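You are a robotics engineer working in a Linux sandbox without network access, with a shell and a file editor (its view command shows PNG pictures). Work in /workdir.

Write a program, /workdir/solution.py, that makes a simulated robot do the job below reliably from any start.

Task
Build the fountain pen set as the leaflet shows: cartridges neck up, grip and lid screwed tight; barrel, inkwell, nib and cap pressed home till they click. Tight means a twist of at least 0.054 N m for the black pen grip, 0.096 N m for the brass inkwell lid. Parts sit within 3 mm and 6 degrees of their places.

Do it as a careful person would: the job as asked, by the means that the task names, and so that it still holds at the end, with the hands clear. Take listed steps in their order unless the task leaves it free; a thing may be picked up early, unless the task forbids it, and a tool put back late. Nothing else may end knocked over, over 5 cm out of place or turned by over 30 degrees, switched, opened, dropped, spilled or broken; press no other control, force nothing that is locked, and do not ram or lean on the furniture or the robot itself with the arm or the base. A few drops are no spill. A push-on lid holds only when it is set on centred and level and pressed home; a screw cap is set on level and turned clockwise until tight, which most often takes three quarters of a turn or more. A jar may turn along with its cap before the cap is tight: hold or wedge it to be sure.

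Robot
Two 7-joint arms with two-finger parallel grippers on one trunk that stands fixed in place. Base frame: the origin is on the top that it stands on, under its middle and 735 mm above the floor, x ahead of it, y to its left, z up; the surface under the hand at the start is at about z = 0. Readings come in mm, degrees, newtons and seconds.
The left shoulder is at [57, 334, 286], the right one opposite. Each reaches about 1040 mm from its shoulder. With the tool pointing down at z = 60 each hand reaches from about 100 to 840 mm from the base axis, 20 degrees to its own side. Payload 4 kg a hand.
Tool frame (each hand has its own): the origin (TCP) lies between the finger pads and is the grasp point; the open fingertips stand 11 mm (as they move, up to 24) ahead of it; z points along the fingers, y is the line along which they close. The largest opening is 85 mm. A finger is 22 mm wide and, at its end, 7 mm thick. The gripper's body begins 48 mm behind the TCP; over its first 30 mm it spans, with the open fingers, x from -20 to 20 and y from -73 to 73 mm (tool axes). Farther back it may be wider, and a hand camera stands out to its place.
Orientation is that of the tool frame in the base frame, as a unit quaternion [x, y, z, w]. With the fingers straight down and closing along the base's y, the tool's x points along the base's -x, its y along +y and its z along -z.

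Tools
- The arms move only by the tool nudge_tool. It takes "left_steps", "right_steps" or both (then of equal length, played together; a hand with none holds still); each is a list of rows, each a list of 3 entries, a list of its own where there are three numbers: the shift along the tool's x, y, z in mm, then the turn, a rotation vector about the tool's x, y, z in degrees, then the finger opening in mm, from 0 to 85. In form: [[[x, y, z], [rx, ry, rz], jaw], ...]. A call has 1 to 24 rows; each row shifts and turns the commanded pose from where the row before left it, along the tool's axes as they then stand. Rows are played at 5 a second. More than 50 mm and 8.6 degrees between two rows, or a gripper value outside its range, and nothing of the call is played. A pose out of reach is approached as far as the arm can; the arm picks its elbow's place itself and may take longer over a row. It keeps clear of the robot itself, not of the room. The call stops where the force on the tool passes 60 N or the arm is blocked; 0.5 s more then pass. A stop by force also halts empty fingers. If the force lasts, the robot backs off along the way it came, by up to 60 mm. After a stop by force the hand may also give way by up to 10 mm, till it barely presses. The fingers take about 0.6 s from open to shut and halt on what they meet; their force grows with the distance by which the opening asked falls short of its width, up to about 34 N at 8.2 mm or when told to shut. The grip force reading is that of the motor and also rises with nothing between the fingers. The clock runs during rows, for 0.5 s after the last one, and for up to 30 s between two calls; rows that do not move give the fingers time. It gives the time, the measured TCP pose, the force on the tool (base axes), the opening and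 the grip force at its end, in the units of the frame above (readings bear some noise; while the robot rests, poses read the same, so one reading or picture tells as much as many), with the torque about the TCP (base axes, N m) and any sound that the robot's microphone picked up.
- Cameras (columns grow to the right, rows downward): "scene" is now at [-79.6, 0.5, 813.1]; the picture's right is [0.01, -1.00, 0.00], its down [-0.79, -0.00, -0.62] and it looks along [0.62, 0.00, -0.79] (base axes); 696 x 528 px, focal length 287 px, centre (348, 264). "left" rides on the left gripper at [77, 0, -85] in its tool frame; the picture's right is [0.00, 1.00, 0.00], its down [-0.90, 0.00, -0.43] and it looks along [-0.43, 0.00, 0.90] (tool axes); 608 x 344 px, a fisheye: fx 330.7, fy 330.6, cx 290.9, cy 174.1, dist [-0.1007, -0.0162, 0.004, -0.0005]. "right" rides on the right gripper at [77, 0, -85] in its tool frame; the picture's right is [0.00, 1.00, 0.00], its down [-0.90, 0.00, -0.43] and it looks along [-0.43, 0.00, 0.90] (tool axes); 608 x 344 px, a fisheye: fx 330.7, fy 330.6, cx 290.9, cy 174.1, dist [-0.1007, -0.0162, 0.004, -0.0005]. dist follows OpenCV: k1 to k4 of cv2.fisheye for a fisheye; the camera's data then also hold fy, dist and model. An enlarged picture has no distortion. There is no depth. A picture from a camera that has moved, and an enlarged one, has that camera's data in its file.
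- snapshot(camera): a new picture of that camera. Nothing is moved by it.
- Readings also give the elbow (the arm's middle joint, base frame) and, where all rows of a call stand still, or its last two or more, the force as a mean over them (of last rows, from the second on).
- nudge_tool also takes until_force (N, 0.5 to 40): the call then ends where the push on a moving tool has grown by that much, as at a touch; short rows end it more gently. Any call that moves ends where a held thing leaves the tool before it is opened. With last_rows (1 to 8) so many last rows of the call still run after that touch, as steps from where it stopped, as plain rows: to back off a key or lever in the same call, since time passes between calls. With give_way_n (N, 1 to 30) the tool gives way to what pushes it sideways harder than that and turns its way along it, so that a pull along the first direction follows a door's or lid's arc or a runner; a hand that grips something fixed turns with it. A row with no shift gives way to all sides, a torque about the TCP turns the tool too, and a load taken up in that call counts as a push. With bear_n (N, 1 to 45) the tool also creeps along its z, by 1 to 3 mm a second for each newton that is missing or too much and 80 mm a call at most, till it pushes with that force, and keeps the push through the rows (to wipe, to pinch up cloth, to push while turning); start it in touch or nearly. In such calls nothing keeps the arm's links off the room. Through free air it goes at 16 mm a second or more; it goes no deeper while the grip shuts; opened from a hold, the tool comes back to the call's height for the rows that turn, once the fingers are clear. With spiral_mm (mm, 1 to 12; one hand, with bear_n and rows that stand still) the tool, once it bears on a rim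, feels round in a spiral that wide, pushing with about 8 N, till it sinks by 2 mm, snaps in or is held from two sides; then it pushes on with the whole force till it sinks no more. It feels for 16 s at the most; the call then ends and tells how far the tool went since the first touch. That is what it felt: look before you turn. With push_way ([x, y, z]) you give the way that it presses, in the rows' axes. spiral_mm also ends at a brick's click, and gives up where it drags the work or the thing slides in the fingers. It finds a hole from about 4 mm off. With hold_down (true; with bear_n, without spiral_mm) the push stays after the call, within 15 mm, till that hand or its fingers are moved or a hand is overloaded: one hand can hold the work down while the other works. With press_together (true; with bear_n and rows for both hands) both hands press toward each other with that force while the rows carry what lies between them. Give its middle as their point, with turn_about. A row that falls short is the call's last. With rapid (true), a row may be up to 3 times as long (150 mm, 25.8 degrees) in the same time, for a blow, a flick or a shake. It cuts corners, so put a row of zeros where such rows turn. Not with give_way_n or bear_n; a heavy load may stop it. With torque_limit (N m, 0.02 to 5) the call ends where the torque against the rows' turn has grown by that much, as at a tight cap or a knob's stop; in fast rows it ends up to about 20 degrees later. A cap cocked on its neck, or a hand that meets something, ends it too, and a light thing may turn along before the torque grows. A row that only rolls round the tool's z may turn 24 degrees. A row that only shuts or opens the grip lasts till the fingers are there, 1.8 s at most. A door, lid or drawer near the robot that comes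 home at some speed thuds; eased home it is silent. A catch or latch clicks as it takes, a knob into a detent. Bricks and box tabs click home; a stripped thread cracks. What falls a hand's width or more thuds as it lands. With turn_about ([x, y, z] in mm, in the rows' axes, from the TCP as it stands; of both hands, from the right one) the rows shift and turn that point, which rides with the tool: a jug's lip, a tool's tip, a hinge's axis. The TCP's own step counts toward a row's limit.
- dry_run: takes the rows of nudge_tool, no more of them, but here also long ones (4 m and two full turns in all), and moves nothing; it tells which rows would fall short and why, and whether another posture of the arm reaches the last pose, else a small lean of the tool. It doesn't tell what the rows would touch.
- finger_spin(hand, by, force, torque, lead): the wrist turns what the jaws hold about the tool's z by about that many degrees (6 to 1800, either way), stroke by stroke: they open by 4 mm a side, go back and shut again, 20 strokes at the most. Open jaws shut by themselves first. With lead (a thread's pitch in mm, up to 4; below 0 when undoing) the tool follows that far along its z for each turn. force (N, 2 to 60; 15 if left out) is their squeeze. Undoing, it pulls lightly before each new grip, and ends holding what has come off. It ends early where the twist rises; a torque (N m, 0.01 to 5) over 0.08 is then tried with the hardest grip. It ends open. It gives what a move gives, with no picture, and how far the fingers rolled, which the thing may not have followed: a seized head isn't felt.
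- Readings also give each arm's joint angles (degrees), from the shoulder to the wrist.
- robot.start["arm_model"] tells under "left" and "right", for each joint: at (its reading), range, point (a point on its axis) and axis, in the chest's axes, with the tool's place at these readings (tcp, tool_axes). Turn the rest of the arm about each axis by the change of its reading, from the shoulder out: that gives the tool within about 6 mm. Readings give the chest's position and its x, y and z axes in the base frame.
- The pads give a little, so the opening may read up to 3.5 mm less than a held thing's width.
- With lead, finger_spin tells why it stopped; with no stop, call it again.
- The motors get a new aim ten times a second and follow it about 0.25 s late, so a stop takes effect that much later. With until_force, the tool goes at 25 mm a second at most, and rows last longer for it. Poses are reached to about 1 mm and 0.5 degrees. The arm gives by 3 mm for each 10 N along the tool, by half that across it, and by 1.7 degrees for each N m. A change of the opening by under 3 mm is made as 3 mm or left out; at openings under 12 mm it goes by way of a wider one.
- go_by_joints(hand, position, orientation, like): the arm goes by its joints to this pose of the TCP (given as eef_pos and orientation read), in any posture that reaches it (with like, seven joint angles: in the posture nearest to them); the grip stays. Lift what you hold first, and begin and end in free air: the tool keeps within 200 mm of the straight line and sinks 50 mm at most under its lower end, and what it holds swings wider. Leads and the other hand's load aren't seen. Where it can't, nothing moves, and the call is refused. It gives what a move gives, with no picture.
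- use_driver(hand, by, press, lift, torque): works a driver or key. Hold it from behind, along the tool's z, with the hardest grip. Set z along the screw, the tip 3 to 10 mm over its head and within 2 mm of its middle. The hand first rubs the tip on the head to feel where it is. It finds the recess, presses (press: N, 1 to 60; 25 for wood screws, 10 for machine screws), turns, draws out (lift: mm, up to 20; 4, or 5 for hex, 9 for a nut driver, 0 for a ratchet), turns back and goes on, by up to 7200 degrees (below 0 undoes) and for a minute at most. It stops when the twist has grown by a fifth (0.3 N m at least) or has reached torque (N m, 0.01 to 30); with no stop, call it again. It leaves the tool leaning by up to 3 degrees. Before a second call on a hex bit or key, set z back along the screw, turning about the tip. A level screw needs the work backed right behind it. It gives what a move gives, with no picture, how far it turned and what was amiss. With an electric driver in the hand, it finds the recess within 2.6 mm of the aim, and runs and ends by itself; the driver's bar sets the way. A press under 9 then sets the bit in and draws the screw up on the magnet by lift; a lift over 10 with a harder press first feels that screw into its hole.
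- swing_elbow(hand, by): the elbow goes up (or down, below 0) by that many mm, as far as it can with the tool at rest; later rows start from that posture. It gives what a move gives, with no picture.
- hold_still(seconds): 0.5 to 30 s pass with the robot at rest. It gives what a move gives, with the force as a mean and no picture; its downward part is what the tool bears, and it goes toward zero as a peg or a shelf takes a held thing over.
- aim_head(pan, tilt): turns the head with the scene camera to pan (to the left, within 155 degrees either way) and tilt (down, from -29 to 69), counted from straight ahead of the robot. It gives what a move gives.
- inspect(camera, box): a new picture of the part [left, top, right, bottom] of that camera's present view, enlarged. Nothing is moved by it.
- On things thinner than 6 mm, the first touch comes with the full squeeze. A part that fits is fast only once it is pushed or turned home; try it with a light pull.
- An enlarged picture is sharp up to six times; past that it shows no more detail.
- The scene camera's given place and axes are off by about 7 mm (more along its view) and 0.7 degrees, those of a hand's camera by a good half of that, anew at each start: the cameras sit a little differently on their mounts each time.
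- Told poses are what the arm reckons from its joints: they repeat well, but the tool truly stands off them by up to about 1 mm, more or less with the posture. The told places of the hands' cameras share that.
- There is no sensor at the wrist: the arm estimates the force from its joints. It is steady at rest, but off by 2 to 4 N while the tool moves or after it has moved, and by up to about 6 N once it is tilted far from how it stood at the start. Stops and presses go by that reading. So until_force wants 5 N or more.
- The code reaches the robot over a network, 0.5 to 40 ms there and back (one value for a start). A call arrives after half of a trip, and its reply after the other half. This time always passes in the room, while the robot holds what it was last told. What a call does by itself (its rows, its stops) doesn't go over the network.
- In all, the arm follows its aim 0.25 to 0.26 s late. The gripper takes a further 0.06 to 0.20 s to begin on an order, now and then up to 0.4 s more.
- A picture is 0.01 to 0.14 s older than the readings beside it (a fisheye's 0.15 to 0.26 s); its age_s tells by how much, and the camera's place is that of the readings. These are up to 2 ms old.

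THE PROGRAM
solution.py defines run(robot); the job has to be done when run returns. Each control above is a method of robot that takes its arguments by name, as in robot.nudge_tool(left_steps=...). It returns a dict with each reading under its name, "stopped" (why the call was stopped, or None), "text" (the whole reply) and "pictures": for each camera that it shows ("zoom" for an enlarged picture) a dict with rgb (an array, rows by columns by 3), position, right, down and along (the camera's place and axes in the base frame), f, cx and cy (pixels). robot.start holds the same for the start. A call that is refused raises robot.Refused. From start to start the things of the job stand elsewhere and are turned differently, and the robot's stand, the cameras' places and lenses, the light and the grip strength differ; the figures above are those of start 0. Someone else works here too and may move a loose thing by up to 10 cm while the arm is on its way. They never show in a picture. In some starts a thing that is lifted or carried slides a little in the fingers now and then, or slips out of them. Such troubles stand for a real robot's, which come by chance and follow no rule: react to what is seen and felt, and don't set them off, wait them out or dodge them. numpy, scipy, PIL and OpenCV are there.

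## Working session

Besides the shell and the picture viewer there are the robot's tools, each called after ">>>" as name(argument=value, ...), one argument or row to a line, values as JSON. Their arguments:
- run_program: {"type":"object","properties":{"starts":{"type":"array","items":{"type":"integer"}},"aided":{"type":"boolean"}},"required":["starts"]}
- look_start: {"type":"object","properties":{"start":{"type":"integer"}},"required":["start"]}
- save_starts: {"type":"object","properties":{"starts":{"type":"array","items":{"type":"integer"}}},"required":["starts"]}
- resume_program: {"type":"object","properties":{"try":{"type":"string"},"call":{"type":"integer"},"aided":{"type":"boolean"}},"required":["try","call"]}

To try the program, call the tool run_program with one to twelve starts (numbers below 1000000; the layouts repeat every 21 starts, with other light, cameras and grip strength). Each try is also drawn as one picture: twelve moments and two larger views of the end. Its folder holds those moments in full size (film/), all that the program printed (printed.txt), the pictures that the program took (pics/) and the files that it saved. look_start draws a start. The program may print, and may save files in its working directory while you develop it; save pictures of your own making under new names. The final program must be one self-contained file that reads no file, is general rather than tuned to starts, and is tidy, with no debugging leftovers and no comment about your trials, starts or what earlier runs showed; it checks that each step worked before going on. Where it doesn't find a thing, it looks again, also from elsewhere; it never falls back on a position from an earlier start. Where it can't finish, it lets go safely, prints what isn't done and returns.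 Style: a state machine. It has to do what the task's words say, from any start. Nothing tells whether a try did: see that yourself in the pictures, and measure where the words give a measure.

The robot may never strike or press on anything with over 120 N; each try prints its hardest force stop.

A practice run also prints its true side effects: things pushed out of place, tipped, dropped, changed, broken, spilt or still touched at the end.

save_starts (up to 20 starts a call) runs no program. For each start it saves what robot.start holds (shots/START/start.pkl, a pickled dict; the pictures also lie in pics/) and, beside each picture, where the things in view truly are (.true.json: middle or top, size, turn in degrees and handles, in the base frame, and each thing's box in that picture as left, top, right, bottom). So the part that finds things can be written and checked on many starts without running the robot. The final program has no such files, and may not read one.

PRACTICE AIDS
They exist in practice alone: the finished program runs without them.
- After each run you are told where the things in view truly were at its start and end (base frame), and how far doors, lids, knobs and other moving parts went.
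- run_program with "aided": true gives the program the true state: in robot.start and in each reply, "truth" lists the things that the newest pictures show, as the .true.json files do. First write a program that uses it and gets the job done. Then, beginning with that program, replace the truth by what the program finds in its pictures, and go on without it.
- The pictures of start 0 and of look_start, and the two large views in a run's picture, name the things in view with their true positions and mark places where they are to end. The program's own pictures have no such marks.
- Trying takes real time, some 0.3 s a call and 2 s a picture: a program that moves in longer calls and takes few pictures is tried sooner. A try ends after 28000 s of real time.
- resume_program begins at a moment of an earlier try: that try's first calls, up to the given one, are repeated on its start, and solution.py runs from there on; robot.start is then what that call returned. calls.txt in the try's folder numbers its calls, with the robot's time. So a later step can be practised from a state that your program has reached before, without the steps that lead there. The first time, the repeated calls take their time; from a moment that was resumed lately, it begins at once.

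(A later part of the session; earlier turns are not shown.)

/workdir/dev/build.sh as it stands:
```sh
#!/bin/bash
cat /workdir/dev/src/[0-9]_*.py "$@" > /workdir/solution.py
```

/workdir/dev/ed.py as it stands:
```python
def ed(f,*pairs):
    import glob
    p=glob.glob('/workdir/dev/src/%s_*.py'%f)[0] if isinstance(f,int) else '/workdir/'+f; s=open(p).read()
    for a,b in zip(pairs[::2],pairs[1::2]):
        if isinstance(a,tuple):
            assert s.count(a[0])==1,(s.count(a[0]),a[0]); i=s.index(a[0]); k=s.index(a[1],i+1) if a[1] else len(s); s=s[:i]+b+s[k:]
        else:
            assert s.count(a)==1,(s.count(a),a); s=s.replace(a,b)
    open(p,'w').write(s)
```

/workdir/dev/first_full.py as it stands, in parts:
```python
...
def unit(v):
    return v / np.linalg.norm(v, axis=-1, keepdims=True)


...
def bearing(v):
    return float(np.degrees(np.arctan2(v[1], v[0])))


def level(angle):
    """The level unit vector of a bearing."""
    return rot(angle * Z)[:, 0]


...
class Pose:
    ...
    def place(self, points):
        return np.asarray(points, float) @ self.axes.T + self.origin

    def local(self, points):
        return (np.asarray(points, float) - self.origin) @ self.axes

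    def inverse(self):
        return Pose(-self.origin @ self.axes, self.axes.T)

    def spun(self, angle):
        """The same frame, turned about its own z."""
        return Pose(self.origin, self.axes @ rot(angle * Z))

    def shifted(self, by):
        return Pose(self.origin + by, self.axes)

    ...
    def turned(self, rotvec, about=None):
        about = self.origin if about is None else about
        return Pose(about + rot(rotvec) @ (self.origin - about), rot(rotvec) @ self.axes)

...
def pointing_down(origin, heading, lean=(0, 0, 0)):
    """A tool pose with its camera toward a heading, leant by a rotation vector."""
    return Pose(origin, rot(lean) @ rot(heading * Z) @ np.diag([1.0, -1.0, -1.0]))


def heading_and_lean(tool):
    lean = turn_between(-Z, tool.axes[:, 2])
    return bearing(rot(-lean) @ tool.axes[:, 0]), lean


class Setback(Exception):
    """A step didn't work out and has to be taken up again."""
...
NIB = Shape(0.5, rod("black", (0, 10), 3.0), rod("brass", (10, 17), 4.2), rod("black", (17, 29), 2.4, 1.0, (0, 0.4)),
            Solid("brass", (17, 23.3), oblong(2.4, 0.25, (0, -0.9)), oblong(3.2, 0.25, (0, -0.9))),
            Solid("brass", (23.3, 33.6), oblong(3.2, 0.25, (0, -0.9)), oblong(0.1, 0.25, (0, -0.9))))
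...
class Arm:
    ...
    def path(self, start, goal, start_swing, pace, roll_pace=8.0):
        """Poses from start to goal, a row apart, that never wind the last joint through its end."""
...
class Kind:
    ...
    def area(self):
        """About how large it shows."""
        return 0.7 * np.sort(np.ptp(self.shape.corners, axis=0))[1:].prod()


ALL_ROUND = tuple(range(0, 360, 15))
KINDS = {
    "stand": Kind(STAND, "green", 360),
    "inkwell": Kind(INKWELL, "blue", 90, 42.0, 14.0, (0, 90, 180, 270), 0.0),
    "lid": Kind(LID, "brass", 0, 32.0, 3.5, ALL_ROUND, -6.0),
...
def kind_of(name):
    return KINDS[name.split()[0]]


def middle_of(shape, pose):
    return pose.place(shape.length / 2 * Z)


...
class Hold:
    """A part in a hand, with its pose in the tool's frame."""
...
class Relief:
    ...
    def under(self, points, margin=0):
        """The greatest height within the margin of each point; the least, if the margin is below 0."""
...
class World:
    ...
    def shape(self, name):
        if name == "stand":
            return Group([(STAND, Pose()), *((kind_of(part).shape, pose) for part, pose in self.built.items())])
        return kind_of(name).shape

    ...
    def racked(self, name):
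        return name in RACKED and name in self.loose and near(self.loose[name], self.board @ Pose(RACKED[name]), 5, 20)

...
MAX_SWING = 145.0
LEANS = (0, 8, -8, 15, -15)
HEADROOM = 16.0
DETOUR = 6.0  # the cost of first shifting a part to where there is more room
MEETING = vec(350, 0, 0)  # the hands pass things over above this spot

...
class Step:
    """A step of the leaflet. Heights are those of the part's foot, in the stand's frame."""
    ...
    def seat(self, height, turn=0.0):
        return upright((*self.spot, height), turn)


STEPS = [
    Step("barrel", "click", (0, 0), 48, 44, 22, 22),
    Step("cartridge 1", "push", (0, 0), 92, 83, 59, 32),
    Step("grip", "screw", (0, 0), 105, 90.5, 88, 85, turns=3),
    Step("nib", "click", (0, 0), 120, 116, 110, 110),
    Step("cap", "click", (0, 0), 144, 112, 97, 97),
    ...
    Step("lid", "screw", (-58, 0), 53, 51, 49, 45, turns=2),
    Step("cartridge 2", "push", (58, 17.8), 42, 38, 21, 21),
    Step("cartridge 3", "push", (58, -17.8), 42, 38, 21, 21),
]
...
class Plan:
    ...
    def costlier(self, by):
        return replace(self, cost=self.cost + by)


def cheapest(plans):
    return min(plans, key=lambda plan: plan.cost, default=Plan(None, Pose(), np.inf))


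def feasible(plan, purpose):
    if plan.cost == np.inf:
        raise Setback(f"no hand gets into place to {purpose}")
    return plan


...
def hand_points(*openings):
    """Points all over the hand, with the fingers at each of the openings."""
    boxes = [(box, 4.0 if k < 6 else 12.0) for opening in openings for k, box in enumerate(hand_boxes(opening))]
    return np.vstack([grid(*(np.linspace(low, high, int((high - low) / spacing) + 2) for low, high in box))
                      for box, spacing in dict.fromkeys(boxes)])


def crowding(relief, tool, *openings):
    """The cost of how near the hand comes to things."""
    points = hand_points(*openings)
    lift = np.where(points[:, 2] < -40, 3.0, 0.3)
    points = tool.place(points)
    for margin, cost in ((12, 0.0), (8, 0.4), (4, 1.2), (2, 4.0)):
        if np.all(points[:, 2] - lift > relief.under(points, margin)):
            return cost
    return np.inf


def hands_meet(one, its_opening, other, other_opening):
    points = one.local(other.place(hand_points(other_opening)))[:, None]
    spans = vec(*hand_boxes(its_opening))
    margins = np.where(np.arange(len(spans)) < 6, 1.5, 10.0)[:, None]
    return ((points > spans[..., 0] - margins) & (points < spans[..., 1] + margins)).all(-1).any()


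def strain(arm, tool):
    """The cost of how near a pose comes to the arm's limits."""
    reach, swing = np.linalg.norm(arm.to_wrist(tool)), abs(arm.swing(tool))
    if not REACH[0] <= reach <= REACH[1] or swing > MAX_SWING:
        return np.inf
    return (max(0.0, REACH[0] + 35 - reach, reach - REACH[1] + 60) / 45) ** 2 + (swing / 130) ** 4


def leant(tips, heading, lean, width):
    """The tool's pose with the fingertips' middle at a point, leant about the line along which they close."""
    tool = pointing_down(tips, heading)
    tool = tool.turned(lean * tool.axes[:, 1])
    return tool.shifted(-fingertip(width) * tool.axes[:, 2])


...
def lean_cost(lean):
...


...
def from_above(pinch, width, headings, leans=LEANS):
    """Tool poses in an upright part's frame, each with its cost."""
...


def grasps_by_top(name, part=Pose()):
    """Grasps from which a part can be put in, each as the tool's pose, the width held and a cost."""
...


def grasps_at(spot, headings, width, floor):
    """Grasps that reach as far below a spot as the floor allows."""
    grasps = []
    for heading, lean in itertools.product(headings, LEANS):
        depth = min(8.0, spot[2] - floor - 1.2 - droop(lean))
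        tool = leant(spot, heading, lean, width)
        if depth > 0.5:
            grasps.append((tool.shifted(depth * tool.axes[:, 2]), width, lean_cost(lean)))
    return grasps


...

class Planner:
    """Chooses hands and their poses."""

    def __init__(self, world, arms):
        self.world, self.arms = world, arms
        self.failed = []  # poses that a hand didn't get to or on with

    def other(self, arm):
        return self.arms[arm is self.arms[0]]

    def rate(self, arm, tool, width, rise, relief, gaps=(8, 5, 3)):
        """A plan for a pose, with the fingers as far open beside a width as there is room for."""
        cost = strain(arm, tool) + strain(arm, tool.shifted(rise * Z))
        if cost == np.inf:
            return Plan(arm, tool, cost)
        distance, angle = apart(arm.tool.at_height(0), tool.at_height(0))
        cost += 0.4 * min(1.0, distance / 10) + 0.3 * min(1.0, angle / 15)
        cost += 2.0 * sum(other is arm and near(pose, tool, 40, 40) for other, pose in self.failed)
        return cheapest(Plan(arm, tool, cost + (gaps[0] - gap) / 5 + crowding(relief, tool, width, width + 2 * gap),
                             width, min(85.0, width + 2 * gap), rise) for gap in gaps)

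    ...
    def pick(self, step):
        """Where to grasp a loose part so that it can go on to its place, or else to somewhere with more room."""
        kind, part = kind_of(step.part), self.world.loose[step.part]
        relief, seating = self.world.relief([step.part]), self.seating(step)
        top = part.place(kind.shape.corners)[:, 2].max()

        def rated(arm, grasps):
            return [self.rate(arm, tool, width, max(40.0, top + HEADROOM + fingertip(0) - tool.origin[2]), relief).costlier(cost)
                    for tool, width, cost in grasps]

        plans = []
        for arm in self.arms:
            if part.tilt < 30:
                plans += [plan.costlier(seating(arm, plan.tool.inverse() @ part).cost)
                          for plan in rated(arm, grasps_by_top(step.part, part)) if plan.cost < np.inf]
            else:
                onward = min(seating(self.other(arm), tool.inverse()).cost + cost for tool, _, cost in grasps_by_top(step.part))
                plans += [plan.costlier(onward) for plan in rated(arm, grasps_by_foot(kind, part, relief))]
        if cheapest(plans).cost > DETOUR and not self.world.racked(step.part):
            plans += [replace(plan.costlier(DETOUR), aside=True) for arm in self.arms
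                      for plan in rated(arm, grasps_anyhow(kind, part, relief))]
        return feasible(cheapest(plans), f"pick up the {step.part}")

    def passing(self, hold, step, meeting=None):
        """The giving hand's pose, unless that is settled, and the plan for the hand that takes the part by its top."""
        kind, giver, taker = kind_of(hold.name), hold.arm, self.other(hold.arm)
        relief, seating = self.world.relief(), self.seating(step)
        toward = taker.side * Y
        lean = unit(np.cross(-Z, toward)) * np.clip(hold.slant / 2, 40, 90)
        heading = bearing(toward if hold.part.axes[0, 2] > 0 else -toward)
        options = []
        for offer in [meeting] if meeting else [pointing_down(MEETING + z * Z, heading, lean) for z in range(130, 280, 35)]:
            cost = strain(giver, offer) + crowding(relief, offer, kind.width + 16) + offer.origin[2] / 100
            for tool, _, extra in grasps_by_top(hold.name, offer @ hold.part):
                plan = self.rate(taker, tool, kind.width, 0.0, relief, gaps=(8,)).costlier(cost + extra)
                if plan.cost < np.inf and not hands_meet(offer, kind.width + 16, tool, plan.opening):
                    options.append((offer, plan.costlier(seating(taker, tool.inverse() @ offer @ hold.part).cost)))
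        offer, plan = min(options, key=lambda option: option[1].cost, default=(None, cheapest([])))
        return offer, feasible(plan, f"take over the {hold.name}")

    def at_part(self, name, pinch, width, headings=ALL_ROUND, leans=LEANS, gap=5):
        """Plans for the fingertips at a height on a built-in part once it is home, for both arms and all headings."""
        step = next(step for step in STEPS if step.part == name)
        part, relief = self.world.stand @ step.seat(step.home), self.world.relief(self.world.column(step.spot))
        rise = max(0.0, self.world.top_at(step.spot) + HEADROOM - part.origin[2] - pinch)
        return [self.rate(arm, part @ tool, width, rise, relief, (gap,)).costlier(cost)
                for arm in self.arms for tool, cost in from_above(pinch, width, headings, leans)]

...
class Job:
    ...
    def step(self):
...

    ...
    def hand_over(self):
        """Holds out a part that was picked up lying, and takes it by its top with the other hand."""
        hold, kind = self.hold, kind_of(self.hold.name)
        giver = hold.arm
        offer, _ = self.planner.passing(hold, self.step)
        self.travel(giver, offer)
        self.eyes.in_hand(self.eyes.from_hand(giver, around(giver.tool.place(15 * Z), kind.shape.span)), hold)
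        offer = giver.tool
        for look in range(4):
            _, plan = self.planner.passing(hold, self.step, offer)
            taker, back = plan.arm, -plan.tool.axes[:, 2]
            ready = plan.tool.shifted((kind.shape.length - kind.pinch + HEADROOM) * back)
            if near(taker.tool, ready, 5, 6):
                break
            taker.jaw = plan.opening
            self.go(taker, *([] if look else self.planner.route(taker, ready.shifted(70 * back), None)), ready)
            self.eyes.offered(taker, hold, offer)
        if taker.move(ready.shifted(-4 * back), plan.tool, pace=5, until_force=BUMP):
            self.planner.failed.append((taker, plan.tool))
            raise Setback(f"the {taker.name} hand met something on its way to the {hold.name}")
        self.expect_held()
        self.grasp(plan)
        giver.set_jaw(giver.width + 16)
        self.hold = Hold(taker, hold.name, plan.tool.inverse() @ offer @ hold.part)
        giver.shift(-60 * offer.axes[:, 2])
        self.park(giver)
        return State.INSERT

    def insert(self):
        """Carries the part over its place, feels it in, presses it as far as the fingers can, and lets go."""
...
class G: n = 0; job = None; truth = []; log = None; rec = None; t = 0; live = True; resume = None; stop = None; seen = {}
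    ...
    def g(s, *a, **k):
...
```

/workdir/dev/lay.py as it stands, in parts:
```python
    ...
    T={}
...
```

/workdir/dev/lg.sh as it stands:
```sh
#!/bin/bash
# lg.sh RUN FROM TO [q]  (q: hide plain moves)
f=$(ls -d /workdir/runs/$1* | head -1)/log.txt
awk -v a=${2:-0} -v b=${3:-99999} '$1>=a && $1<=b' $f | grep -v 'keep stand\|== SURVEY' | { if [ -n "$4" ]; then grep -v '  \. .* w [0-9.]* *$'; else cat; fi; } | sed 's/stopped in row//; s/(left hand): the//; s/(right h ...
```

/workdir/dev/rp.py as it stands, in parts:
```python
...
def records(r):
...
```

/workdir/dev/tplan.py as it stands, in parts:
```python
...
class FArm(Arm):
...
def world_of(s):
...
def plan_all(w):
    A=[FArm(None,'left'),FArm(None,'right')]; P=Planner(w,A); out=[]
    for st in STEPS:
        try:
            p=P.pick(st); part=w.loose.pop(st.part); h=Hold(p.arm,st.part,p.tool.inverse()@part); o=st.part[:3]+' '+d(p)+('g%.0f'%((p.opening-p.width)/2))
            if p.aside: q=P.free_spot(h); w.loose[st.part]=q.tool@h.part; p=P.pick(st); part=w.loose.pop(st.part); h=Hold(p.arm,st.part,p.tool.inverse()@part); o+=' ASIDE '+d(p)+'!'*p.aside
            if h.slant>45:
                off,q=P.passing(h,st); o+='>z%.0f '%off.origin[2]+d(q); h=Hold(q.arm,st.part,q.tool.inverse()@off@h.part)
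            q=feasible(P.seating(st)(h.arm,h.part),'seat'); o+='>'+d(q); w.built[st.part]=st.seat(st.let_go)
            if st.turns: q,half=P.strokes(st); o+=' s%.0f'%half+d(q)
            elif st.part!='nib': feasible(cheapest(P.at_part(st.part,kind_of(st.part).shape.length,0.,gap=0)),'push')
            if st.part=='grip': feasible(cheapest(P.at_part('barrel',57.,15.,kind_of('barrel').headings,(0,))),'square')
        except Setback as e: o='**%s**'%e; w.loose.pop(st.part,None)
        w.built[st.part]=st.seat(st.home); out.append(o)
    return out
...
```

View /tmp/a.png

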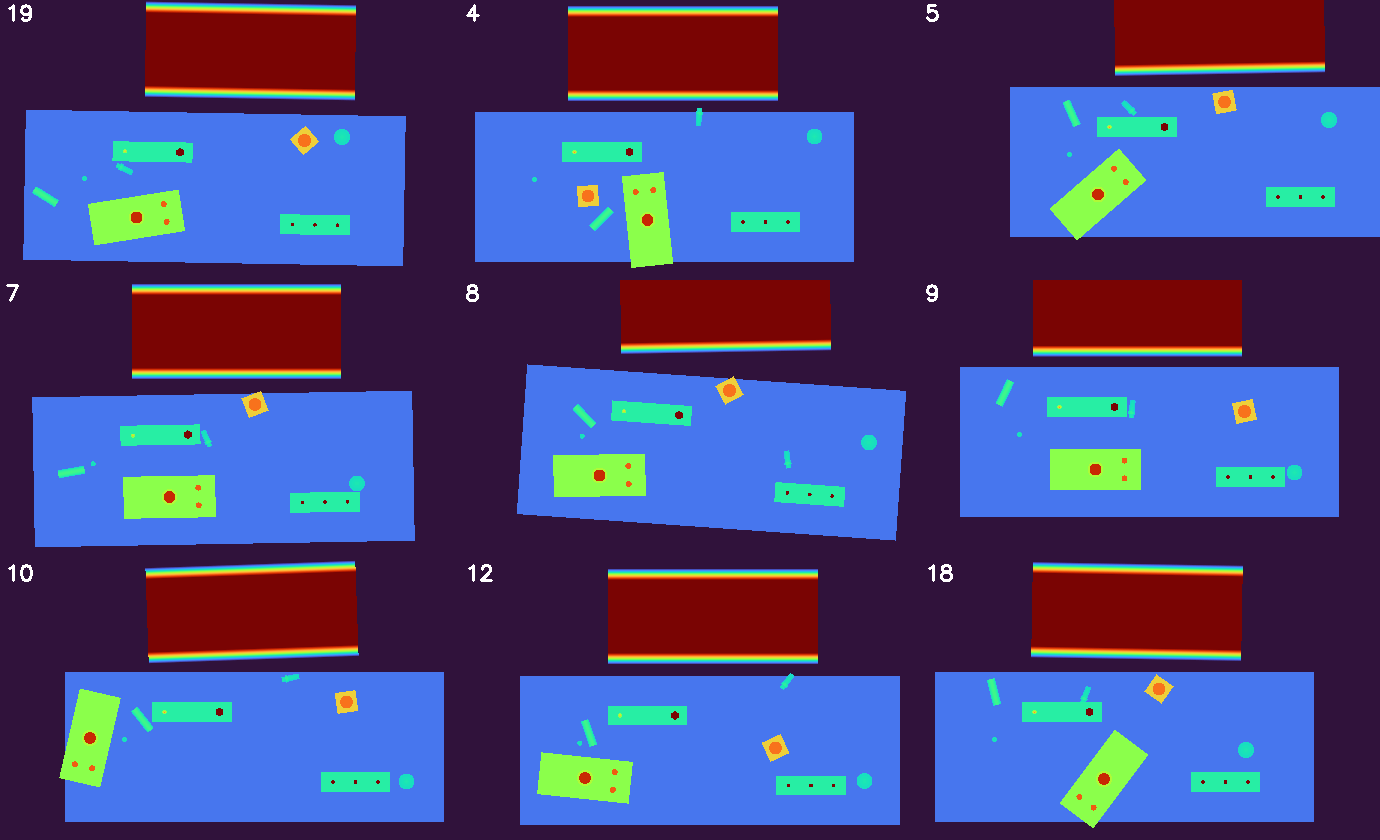

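```bash
cd /workdir/dev && cat > /tmp/e1.py <<'E'
import sys; sys.path.insert(0,'/workdir/dev')
from ed import ed
ed(7,
("def grasps_at(spot, headings, width, floor):","class Planner:"),
'''def grasps_at(spot, headings, width, relief, banks=(0,)):
    """Grasps that reach as far beyond a spot as there is room for; `banks` lean the hand to the side."""
    grasps = []
    for heading, lean, bank in itertools.product(headings, LEANS, banks):
        tool = leant(spot, heading, lean, width)
        tool = tool.turned(bank * tool.axes[:, 0], spot)
        points = tool.place(hand_points(width, width + 2 * GAPS[-1]))
        depth = min(8.0, (points[:, 2] - relief.under(points, 2)).min() - 1.2)
        if depth > 1:
            grasps.append((tool.shifted(depth * tool.axes[:, 2]), width, lean_cost(lean) + lean_cost(bank) + 1 / depth))
    return grasps


def grasps_by_foot(kind, part, relief):
    """Grasps of a part that lies or is upside down; they leave its top free for the other hand."""
    if part.tilt > 150:
        return grasps_at(part.place((kind.waist + 3) * Z), [part.spun(turn).yaw for turn in kind.headings], kind.width, relief)
    along = bearing(part.axes[:, 2])
    return grasps_at(part.place(kind.waist * Z), (along, along + 180), kind.width, relief)


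def grasps_anyhow(kind, part, relief):
    """Grasps that will do to shift a part: anywhere along it, or by its two ends."""
    if part.tilt < 30:
        return [(part @ tool, kind.width, cost) for tool, cost in from_above(kind.pinch, kind.width, kind.headings)]
    if part.tilt > 150:
        return grasps_by_foot(kind, part, relief)
    length, along, grasps = kind.shape.length, bearing(part.axes[:, 2]), []
    for waist in np.linspace(-4, length + 4, 9):
        grasps += [(tool, width, cost + abs(waist - length / 2) / 20) for tool, width, cost in grasps_at(
            part.place(waist * Z), (along, along + 180), kind.width, relief, (0, 10, -10))]
    for offset in (-7, 0, 7) if kind.shape is not NIB else ():
        grasps += [(tool, width, cost + 1 + abs(offset) / 7) for tool, width, cost in grasps_at(
            middle_of(kind.shape, part) + offset * level(along + 90), (along + 90, along - 90), length, relief)]
    return grasps


''',
"LEANS = (0, 8, -8, 15, -15)\n","LEANS = (0, 8, -8, 15, -15)\nGAPS = (8, 5, 3)  # between an open finger and what it is to grasp\n",
"relief, gaps=(8, 5, 3)):","relief, gaps=GAPS):",
('''            else:
                onward = min(''','''        return feasible(cheapest(plans), f"pick up'''),
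'''            else:
                plans += self.with_passing(rated(arm, grasps_by_foot(kind, part, relief)), step, part)
        if cheapest(plans).cost > DETOUR + PASSING * (part.tilt >= 30) and not self.world.racked(step.part):
            plans += [replace(plan.costlier(DETOUR + PASSING * (part.tilt >= 30)), aside=True) for arm in self.arms
                      for plan in rated(arm, grasps_anyhow(kind, part, relief))]
''',
("    def passing(self, hold, step, meeting=None):","    def at_part("),
'''    def with_passing(self, plans, step, part):
        """The best plan with the hand's camera toward either end of the part, with the cost of passing the part on."""
        best = [cheapest(plan for plan in plans if end * plan.tool.axes[:, 0] @ part.axes[:, 2] >= 0) for end in (1, -1)]
        return [plan.costlier(self.passing(Hold(plan.arm, step.part, plan.tool.inverse() @ part), step)[1].cost)
                for plan in best if plan.cost < np.inf]

    def passing(self, hold, step, meeting=None):
        """The giving hand's pose, unless that is settled, and the plan for the hand that takes the part by its top."""
        kind, giver, taker = kind_of(hold.name), hold.arm, self.other(hold.arm)
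        relief, seating = self.world.relief(), self.seating(step)
        toward = taker.side * Y
        lean = unit(np.cross(-Z, toward)) * np.clip(hold.slant / 2, 40, 90)
        heading = bearing(toward if hold.part.axes[0, 2] > 0 else -toward)
        best = None, cheapest([])
        for offer in [meeting] if meeting else [pointing_down(MEETING + z * Z, heading, lean) for z in range(130, 280, 35)]:
            cost = strain(giver, offer) + crowding(relief, offer, kind.width + 16) + offer.origin[2] / 100
            for tool, _, extra in grasps_by_top(hold.name, offer @ hold.part):
                if cost + extra + strain(taker, tool) >= best[1].cost:
                    continue
                plan = self.rate(taker, tool, kind.width, 0.0, relief, gaps=(8,)).costlier(cost + extra)
                if plan.cost < best[1].cost and not hands_meet(offer, kind.width + 16, tool, plan.opening):
                    plan = plan.costlier(seating(taker, tool.inverse() @ offer @ hold.part).cost)
                    best = (offer, plan) if plan.cost < best[1].cost else best
        return best

''',
"MEETING = vec","PASSING = 3.5  # the usual cost of passing a part from hand to hand\nMEETING = vec",
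"42, 38, 21, 21),\n    Step(\"cartridge 3\", \"push\", (58, -17.8), 42, 38, 21, 21)","42, 38, 22, 22),\n    Step(\"cartridge 3\", \"push\", (58, -17.8), 42, 38, 22, 22)")
ed(8,'''        offer, _ = self.planner.passing(hold, self.step)
''','''        offer, plan = self.planner.passing(hold, self.step)
        if plan.cost == np.inf:
            hold.aside = True
            raise Setback(f"the {hold.name} can't be passed on as it is held")
''',
'''            _, plan = self.planner.passing(hold, self.step, offer)
''','''            plan = feasible(self.planner.passing(hold, self.step, offer)[1], f"take over the {hold.name}")
''')
E
python /tmp/e1.py; sed -i 's/off,q=P.passing(h,st);/off,q=P.passing(h,st); feasible(q,"pass");/' tplan.py; time python tplan.py 2>&1 | python -c "
import sys
for l in sys.stdin:
    p=l.split(' | '); print(p[0][:2],' | '.join(x for x in p if x[:3] in('gri','cap','ink','lid') or '**' in x), l.split()[-1])"
```

```text
0  gri R11/0(3.8)g8>z130 L-2/47(3.0)>L35/0(0.5) s75R2/0(2.1) | cap R58/8(7.8)g8>z130 L-125/49(5.1)>L-10/0(0.7) | ink R5/8(2.3)g8>R14/8(1.1) | lid R-1/0(1.1)g8>R-0/0(0.7) s15R15/0(7.1) 4s
1  gri R69/0(3.6)g8>z130 L-2/47(2.6)>L52/0(0.5) s75R6/0(2.2) | cap L-16/8(5.9)g8>z130 R35/49(4.4)>R-99/0(1.4) | ink R84/8(2.7)g8>R29/8(1.1) | lid R-3/0(1.2)g8>R2/0(0.7) s15R32/0(7.1) 3s
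2  gri R-14/0(4.2)g8>z130 L-2/47(3.3)>L23/0(0.8) s75R-3/0(2.1) | cap R-0/8(8.0)g8>z130 L-118/41(5.3)>L-22/0(0.8) | ink R24/8(4.2)g8>R10/8(3.0) | lid R-4/0(1.3)g8>R-4/0(0.7) s30R11/0(4.9) 4s
3  gri L-81/0(3.9)g8>z130 R2/47(2.8)>R-2/0(0.7) s75R-2/0(2.1) | cap L41/0(4.1)g8>z130 R-14/45(3.2)>R28/0(0.7) | ink L-4/8(2.3)g8>L-34/8(1.1) | lid R-59/0(1.2)g8>R1/0(0.7) s15R31/0(7.1) 4s
4  gri R133/8(6.7)g8>z130 L1/43(2.7)>L45/0(0.6) s75R-1/0(2.1) | cap R63/0(11.6)g8 ASIDE L-72/0(4.2)>z130 R-14/45(3.2)>R-61/0(0.6) | ink L26/8(2.9)g8>L-101/8(1.8) | lid R-17/0(1.1)g8>R-67/0(0.7) s30R-67/0(5.5) 4s
5  gri R2/0(11.9)g8 ASIDE R0/0(3.4)>z130 L-2/47(2.6)>L41/0(0.5) s75L-4/0(2.2) | cap L51/0(4.6)g8>z130 R31/45(3.3)>R-66/0(0.6) | ink R72/8(2.6)g8>R59/8(1.2) | lid R-3/0(1.2)g8>R-72/0(0.7) s15L-5/0(7.1) 4s
6  gri L-13/0(4.1)g8>z130 R2/47(2.7)>R-58/0(0.7) s75R2/0(2.2) | cap L-31/0(3.6)g8>z130 R-14/45(2.8)>R2/0(0.7) | ink L-22/8(2.4)g8>L-44/8(1.1) | lid R-26/0(1.2)g8>R3/0(0.7) s30R3/0(4.9) 4s
7  gri R-29/0(12.6)g8 ASIDE R0/0(3.4)>z130 L-2/47(2.5)>L50/0(0.5) s75L5/0(2.2) | cap R31/8(7.0)g8>z130 L-118/41(5.2)>L5/0(0.7) | ink R68/8(2.9)g8>R19/8(1.1) | lid L64/0(2.9)g8>L-4/0(1.1) s30R21/0(4.9) 4s
8  gri R-22/0(3.2)g8>z130 L-2/47(2.5)>L35/0(0.4) s75R-5/0(2.2) | cap R-13/0(10.3)g8 ASIDE R0/0(5.7)>z130 L-121/45(4.9)>L-10/0(0.7) | ink R80/8(2.7)g8>R21/8(1.1) | lid R6/0(1.1)g8>R-7/0(0.7) s30R23/0(5.0) 5s
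9  gri R39/0(13.6)g8 ASIDE L-5/0(3.4)>z130 R2/47(2.6)>R-61/0(0.5) s75R-1/0(2.1) | cap L-21/0(5.1)g8>z130 R31/45(4.2)>R-106/0(1.6) | ink R-9/8(2.3)g8>R24/8(1.1) | lid L-8/0(2.8)g8>L-10/0(0.7) s30R26/0(5.0) 4s
10 gri L-24/10(12.5)g8 ASIDE R69/0(4.0)>z130 L3/47(3.0)>L14/0(0.4) s75L-1/0(2.1) | cap L62/0(6.8)g5>z130 R-67/40(4.9)>R59/8(1.1) | ink L64/8(3.0)g8>L-1/8(1.1) | lid L1/8(4.2)g8>L126/8(2.8) s30L-1/0(4.9) 4s
11 gri L-70/0(3.6)g8>z130 R2/47(2.6)>R-64/0(0.5) s75L0/0(2.1) | cap L-49/8(5.8)g8>z130 R-47/41(4.3)>R101/0(1.4) | ink R12/8(2.4)g8>R-42/8(1.1) | lid R-29/0(1.2)g8>R-60/0(0.5) s15R-45/0(7.1) 4s
12 gri L19/8(4.2)g8>z130 R6/51(2.8)>R-62/0(0.7) s75R-2/0(2.1) | cap R-43/0(11.1)g8 ASIDE R0/0(5.7)>z130 L-121/45(4.9)>L-17/0(0.7) | ink R-7/8(2.8)g8>R11/8(1.6) | lid R-29/15(4.8)g8>R65/15(1.0) s30R12/0(4.9) 4s
13 gri R-26/0(3.3)g8>z130 L-2/47(2.7)>L65/0(0.6) s75R2/0(2.2) | cap L-81/0(6.7)g8>z130 R31/45(5.5)>R-133/0(2.9) | ink R-9/8(2.3)g8>R2/8(1.1) | lid R-5/0(1.2)g8>R2/0(0.7) s30R2/0(4.9) 4s
14 gri R-79/0(3.7)g8>z130 L-2/47(2.6)>L17/0(0.5) s75L2/0(2.1) | cap L-59/8(6.1)g8>z130 R-71/36(4.5)>R22/8(1.1) | ink L47/8(2.3)g8>L-34/8(1.1) | lid R-59/8(3.4)g8>R-91/8(1.4) s15L-38/0(7.2) 4s
15 gri R71/0(3.5)g8>z130 L-2/47(2.5)>L45/0(0.4) s75L-0/0(2.1) | cap L3/0(5.5)g8>z130 R-59/45(4.9)>R121/0(2.2) | ink R13/8(2.3)g8>R-12/8(1.1) | lid R-8/0(0.9)g8>R-58/0(0.5) s15R-13/0(7.1) 4s
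16 gri R-37/8(4.0)g8>z130 L-6/51(2.6)>L49/0(0.5) s75L4/0(2.2) | cap L36/15(6.3)g8>z130 R-67/35(3.5)>R-8/0(0.7) | ink L33/8(2.2)g8>L-19/8(1.1) | lid R-14/0(1.1)g8>R-3/0(0.7) s15L-22/0(7.1) 4s
17 gri R-51/0(4.0)g8>z130 L-2/47(3.1)>L50/0(0.6) s75R-3/0(2.1) | cap L-54/0(3.9)g8>z130 R-29/45(3.0)>R72/0(0.9) | ink R62/8(3.1)g8>R-81/8(1.4) | lid R10/0(1.1)g8>R-56/0(0.6) s15L17/0(7.1) 3s
18 gri L8/0(12.1)g8 ASIDE L0/0(3.6)>z130 R2/47(2.7)>R-59/0(0.6) s75L1/0(2.1) | cap L17/0(4.2)g8>z130 R-29/45(3.4)>R61/0(0.8) | ink L-76/8(2.6)g8>L12/8(1.1) | lid R-27/0(1.1)g8>R-52/0(0.6) s30L13/0(4.9) 4s
19 **no hand gets into place to pick up the grip** | cap R-16/8(6.7)g8>z130 L-125/49(5.1)>L3/0(0.7) | ink R10/8(2.3)g8>R24/8(1.1) | lid R-15/0(1.1)g8>R-4/0(0.7) s15R26/0(7.1) 3s
real	1m18.033s
user	1m17.251s
sys	0m0.853s
```

```bash
cd /workdir/dev && cat > /tmp/t19.py <<'E'
import sys; sys.path.insert(0,'/workdir/dev')
from tplan import *
for s in (19,10):
    w=world_of(s)
    for st in STEPS[:2]: w.loose.pop(st.part); w.built[st.part]=st.seat(st.home)
    r=w.relief(['grip']); g=w.loose['grip']; k=kind_of('grip'); A=[FArm(None,'left'),FArm(None,'right')]
    print(s,'grip',g.origin,g.place(35*Z),'leaf',w.fixed['leaflet'][1].origin)
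    G=grasps_by_foot(k,g,r)+grasps_anyhow(k,g,r); print(len(G))
    out=[]
    for tool,wd,c in G:
        pts=hand_points(wd,wd+6); P=tool.place(pts); cl=P[:,2]-np.where(pts[:,2]<-40,3,.3)-r.under(P,2)
        out.append((min(strain(a,tool) for a in A)>99,-cl.min(),c,wd,g.local(tool.place(24*Z)),heading_and_lean(tool),pts[cl.argmin()],[round(strain(a,tool),1) for a in A],crowding(r,tool,wd,wd+6)))
    for o in sorted(out,key=lambda o:o[:3])[:8]: print(*o[1:])
E
python /tmp/t19.py
```

```text
19 grip [348.93 225.55  17.22] [333.07 194.45  14.78] leaf [577. -42.   0.]
2
0.6891880101355063 2.511859952913616 11.6 [ 1.47  0.26 39.1 ] (-117.0, array([-4.54, -8.91,  0.  ])) [ -7.5  -21.8   18.11] [np.float64(0.8), inf] inf
0.6891880101355099 2.511859952913614 11.6 [ 1.47  0.26 39.1 ] (63.0, array([-4.54, -8.91,  0.  ])) [ 7.5  21.8  18.11] [np.float64(0.8), 0.0] inf
10 grip [ 439.37 -104.92   17.22] [ 446.63 -139.08   14.78] leaf [575. -45.   0.]
69
-1.0006207113956727 3.1981438937506828 35.0 [ 3.75  1.01 17.76] (-168.0, array([  3.12, -14.67,   0.  ])) [11.   17.5  23.06] [0.5, inf] 0.0
-1.0006207113956727 3.1981438937506836 35.0 [ 3.75  1.01 17.76] (12.000000000000002, array([  3.12, -14.67,   0.  ])) [-11.    17.5   23.06] [0.1, 0.0] 0.0
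-1.0006207113956727 4.198143893750682 35.0 [ 3.75 -5.99 17.76] (-168.0, array([  3.12, -14.67,   0.  ])) [11.   17.5  23.06] [0.5, inf] 0.0
-1.0006207113956727 4.198143893750682 35.0 [ 3.75  8.01 17.76] (-168.0, array([  3.12, -14.67,   0.  ])) [11.   17.5  23.06] [0.5, inf] 0.0
-1.0006207113956727 4.198143893750684 35.0 [ 3.75 -5.99 17.76] (12.000000000000002, array([  3.12, -14.67,   0.  ])) [-11.    17.5   23.06] [0.1, 0.0] 0.0
-1.0006207113956727 4.198143893750684 35.0 [ 3.75  8.01 17.76] (12.000000000000002, array([  3.12, -14.67,   0.  ])) [-11.    17.5   23.06] [0.1, 0.0] 0.4
-0.9917187252600428 4.292453193027249 11.6 [ 1.62  0.3  -3.44] (-76.68018120533047, array([-12.42, -12.98,   0.  ])) [-11.    15.5   24.11] [0.0, 0.8] 0.0
-0.9917187252600428 4.292453193027249 11.6 [ 1.68  0.3  -4.33] (-79.31981879466952, array([16.62, -6.81,  0.  ])) [11.   15.5  24.11] [0.0, 0.4] 1.2
```

```bash
cd /workdir/dev && cat > /tmp/e2.py <<'E'
import sys; sys.path.insert(0,'/workdir/dev')
from ed import ed
ed(7,
'''        depth = min(8.0, (points[:, 2] - relief.under(points, 2)).min() - 1.2)
        if depth > 1:
            grasps.append((tool.shifted(depth * tool.axes[:, 2]), width, lean_cost(lean) + lean_cost(bank) + 1 / depth))
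''','''        depths = {min(8.0, (points[:, 2] - relief.under(points, margin)).min() - 1.2) for margin in (0, 4)}
        grasps += [(tool.shifted(depth * tool.axes[:, 2]), width, lean_cost(lean) + lean_cost(bank) + 1 / depth)
                   for depth in depths if depth > 1]
''',
"(4, 1.2), (2, 4.0)):","(4, 1.2), (2, 4.0), (0, 9.0)):",
'''(along, along + 180), kind.width, relief)


def grasps_anyhow''','''(along, along + 180), kind.width, relief, kind.banks)


def grasps_anyhow''',
"kind.width, relief, (0, 10, -10))]","kind.width, relief, kind.banks)]")
ed(5,'''        return 0.7 * np.sort(np.ptp(self.shape.corners, axis=0))[1:].prod()
''','''        return 0.7 * np.sort(np.ptp(self.shape.corners, axis=0))[1:].prod()

    @property
    def banks(self):
        """How far the hand may lean to the side to grasp it where it lies."""
        return (0,) if 0 < self.symmetry < 360 else (0, 10, -10)
''')
E
python /tmp/e2.py; time python tplan.py 4 5 7 8 9 10 12 18 19 2>&1 | python -c "
import sys
for l in sys.stdin:
    p=l.split(' | '); print(p[0][:2],' | '.join(x for x in p if x[:3] in('gri','cap') or '**' in x), l.split()[-1])"; python /tmp/t19.py | head -8
```

```text
4  gri R133/8(6.7)g8>z130 L1/43(2.7)>L45/0(0.6) s75R-1/0(2.1) | cap R63/0(11.6)g8 ASIDE L-72/0(4.2)>z130 R-14/45(3.2)>R-61/0(0.6) 5s
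5  gri R2/0(11.9)g8 ASIDE R0/0(3.4)>z130 L-2/47(2.6)>L41/0(0.5) s75L-4/0(2.2) | cap L51/0(4.6)g8>z130 R31/45(3.3)>R-66/0(0.6) 4s
7  gri R-29/0(12.6)g8 ASIDE R0/0(3.4)>z130 L-2/47(2.5)>L50/0(0.5) s75L5/0(2.2) | cap L-83/10(6.6)g8>z130 R42/45(4.4)>R-112/0(1.8) 5s
8  gri R-22/0(3.2)g8>z130 L-2/47(2.5)>L35/0(0.4) s75R-5/0(2.2) | cap L67/0(7.7)g5>z130 R32/45(4.4)>R-110/0(1.7) 4s
9  gri R39/0(13.6)g8 ASIDE L-5/0(3.4)>z130 R2/47(2.6)>R-61/0(0.5) s75R-1/0(2.1) | cap L-21/0(5.1)g8>z130 R31/45(4.2)>R-106/0(1.6) 5s
10 gri R69/10(5.3)g8>z130 L2/47(3.0)>L14/0(0.4) s75L-1/0(2.1) | cap L62/0(6.8)g5>z130 R-67/40(4.9)>R59/8(1.1) 4s
12 gri L19/8(4.2)g8>z130 R6/51(2.8)>R-62/0(0.7) s75R-2/0(2.1) | cap R-43/0(11.1)g8 ASIDE R0/0(5.7)>z130 L-121/45(4.9)>L-17/0(0.7) 5s
18 gri L8/0(12.1)g8 ASIDE L0/0(3.6)>z130 R2/47(2.7)>R-59/0(0.6) s75L1/0(2.1) | cap L17/0(4.2)g8>z130 R-29/45(3.4)>R61/0(0.8) 4s
19 gri R1/0(21.5)g3 ASIDE L-73/0(3.8)>z130 R2/47(2.8)>R-61/0(0.7) s75R-1/0(2.1) | cap L62/10(6.4)g8>z130 R22/45(4.2)>R-106/0(1.6) 4s
19 grip [348.93 225.55  17.22] [333.07 194.45  14.78] leaf [577. -42.   0.]
16
0.6891880101355063 2.511859952913616 11.6 [ 1.47  0.26 39.1 ] (-117.0, array([-4.54, -8.91,  0.  ])) [ -7.5  -21.8   18.11] [np.float64(0.8), inf] 9.0
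0.6891880101355099 2.511859952913614 11.6 [ 1.47  0.26 39.1 ] (63.0, array([-4.54, -8.91,  0.  ])) [ 7.5  21.8  18.11] [np.float64(0.8), 0.0] 9.0
4.52703023195258 1.9650235694147709 11.6 [ 2.62 -0.   38.82] (-117.0, array([ 7.13, -3.63,  0.  ])) [ -7.5  -21.8   18.11] [0.1, inf] 9.0
4.527030231952587 1.9650235694147713 11.6 [ 2.62 -0.   38.82] (62.999999999999986, array([ 7.13, -3.63,  0.  ])) [ 7.5  21.8  18.11] [0.3, 0.0] 9.0
4.965296671319283 2.593945708622053 11.6 [ 0.87  0.15 22.81] (62.298960125539686, array([  2.5 , -12.53,   0.  ])) [ 7.33 15.5  24.11] [np.float64(0.8), 0.0] inf
4.965296671319283 2.5939457086220563 11.6 [ 0.87  0.15 22.81] (-117.70103987446029, array([  2.5 , -12.53,   0.  ])) [ -7.33 -15.5   24.11] [np.float64(0.7), inf] inf
real	0m40.924s
user	0m40.688s
sys	0m0.393s
```

```bash
cd /workdir/dev && python - <<'E'
from rp import *
R=records('026')
print([(x[1],round(x[4]['left_elbow'][2]),round(x[4]['right_elbow'][2])) for x in R if x[0]=='call' and 'left_elbow' in x[4]][::14])
E
./lg.sh 026 300 345 | cut -c1-150
```

```text
[(0, 643, 681), (29, 705, 593), (45, 705, 580), (63, 573, 704), (78, 699, 704), (93, 703, 704), (111, 705, 615), (128, 706, 704), (144, 663, 704), (158, 703, 704), (172, 703, 704), (188, 702, 704), (206, 705, 704), (225, 496, 548), (243, 702, 677), (261, 631, 597), (276, 631, 437), (294, 631, 504), (311, 631, 515), (325, 631, 542), (339, 631, 523), (353, 631, 534), (368, 631, 704), (387, 682, 704), (405, 538, 704), (420, 701, 704)]
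 300 488 r 5 {'uf': 7.0} [246.1 247.5 84.7] F [ 0.5 -2.1 1.9] w 32.3 
 300 488 feel_in True foot 48.9
 301 490 r 3 [246.4 247.8 83.3] F [ 0.5 -0.5 -0.2] w 40.5 
 302 491 r 2 [246.4 247.9 111.8] F [ 0.5 -1.9 -1. ] w 40.5 
 302 491 == SCREW lid
 302 491 plan strokes 30.0 right at [246.1 247.8 80.9] swing 14 lean 0 cost 4.5 open 42
 303 492 r 2 [245.5 248.3 109.8] F [-0.8 -0.1 -1.4] w 40.5 
 305 493 host off stand [0.5 0.1 0. ] [-0.4 1.5 0. ]
 305 493 seated lid proud 3.4 err [-1.6 0.9 -1.1] tilt 2/0 yaw -93.3/-96.0
 306 496 r 9 {'uf': 12.0} [246.3 246.9 84.7] F [-0.6 -1.6 1.1] w 40.5 
 307 498 r 3 [246.3 247. 84.8] F [-0.5 -1.6 1.1] w 31.7 
 308 499 r 4 [245.8 247.1 84.3] F [ 1.6 -2.9 1.4] w 31.7 
 309 500 r 3 [246.7 247.1 84.2] F [ 1.1 -2.5 0.9] w 42.0 
 310 502 r 4 [244.6 247.6 84.6] F [-0.1 -0.9 -0.8] w 42.0 
 311 503 r 3 [245.4 247.8 84.4] F [ 3. 0.1 -0.5] w 31.7 
 312 505 r 4 [245.8 248. 84. ] F [ 2.8 -0.9 -0.6] w 31.7 
 313 506 r 3 [245. 248.2 84.1] F [ 1. -0.4 -0.4] w 42.0 
 314 507 r 3 [245.4 248. 84.4] F [ 0.2 -2.5 -1.4] w 42.0 
 315 509 r 3 [245.3 248. 84.2] F [ 2.6 -2. -1.5] w 31.7 
 316 510 r 4 [245.8 248. 83.9] F [ 3.8 1.4 -0.2] w 31.7 
 317 512 r 3 [245.8 248.1 83.9] F [ 0. -0.6 -0.1] w 42.0 
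 318 513 r 4 [244.9 247.7 83.6] F [-0.1 -1.3 0.1] w 42.0 
 319 515 r 3 [245.3 247.9 83.7] F [ 3. -0.9 0. ] w 31.7 
 320 516 r 4 [245.8 248. 83.5] F [ 2.4 -0.1 -0.2] w 31.7 
 321 518 r 3 [244.9 247.2 83.6] F [ 0. -1.5 -0.6] w 42.0 
 322 519 r 4 [244.9 248.7 84.1] F [-0.6 0. -0.2] w 42.0 
 323 521 r 3 [245.1 248.7 83.2] F [-0.2 -0.9 -0.7] w 31.7 
 324 522 r 4 [246.5 248.7 83.1] F [ 3.4 -1.2 -0.4] w 31.7 
 325 523 r 3 [245. 248.9 83. ] F [ 1.3 -0.8 0.2] w 42.0 
 326 524 r 3 [245.5 247.4 83.5] F [ 0.5 -1.7 0.1] w 42.0 
 327 526 r 3 [245.4 247.7 83.6] F [ 3. -1.3 0.2] w 31.7 
 328 527 r 4 [245.7 247.8 83.3] F [ 3.2 -2.2 -0.1] w 31.7 
 329 528 r 3 [244.8 247.9 83.3] F [ 0.8 -2.3 -0.1] w 42.0 
 330 530 r 4 [245.8 247.3 82.5] F [-1.2 -1.4 -0.4] w 42.0 
 331 532 r 3 [245.4 247.6 82.5] F [-0.7 -1.8 -0.5] w 31.7 
 332 533 r 4 [245.5 247.7 82.1] F [ 0.1 -1.9 -0.7] w 31.7 
 333 534 r 3 [245.5 247.7 82. ] F [ 0. -0.8 -1.4] w 42.0 
 334 536 r 4 [245.7 248. 83.3] F [-0.4 0.2 0.2] w 42.0 
 335 537 r 3 [245.2 248. 82.9] F [-1.3 0.3 0.4] w 31.7 
 336 538 r 4 [245.6 247.9 82.2] F [ 1.8 -1. 1.4] w 31.7 
 337 540 r 3 [245.1 247.9 82. ] F [ 0.9 -0.9 0.8] w 42.0 
 338 541 r 4 [246. 248.5 82.4] F [-0.1 -2.8 -0.1] w 42.0 
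 339 542 r 3 [245. 248.8 82.5] F [-0.7 -2. 0. ] w 31.7 
 340 544 r 4 [246. 248.7 82.1] F [4. 0.3 1.7] w 31.7 
 341 545 r 3 [245. 248.5 82.2] F [ 2.4 -0.5 1.9] w 42.0 
 342 546 r 4 [246.1 247.9 81.7] F [ 0. -1.6 1. ] w 42.0 
 343 548 r 3 [245.4 248.1 81.8] F [-0.9 -1.5 0.3] w 31.7 
 344 550 r 4 [245.9 248.1 81.4] F [-0.7 -1.7 0.7] w 31.7 
 345 551 r 3 [245.4 248. 81.4] F [-0.8 -1.8 0.4] w 42.0 
```

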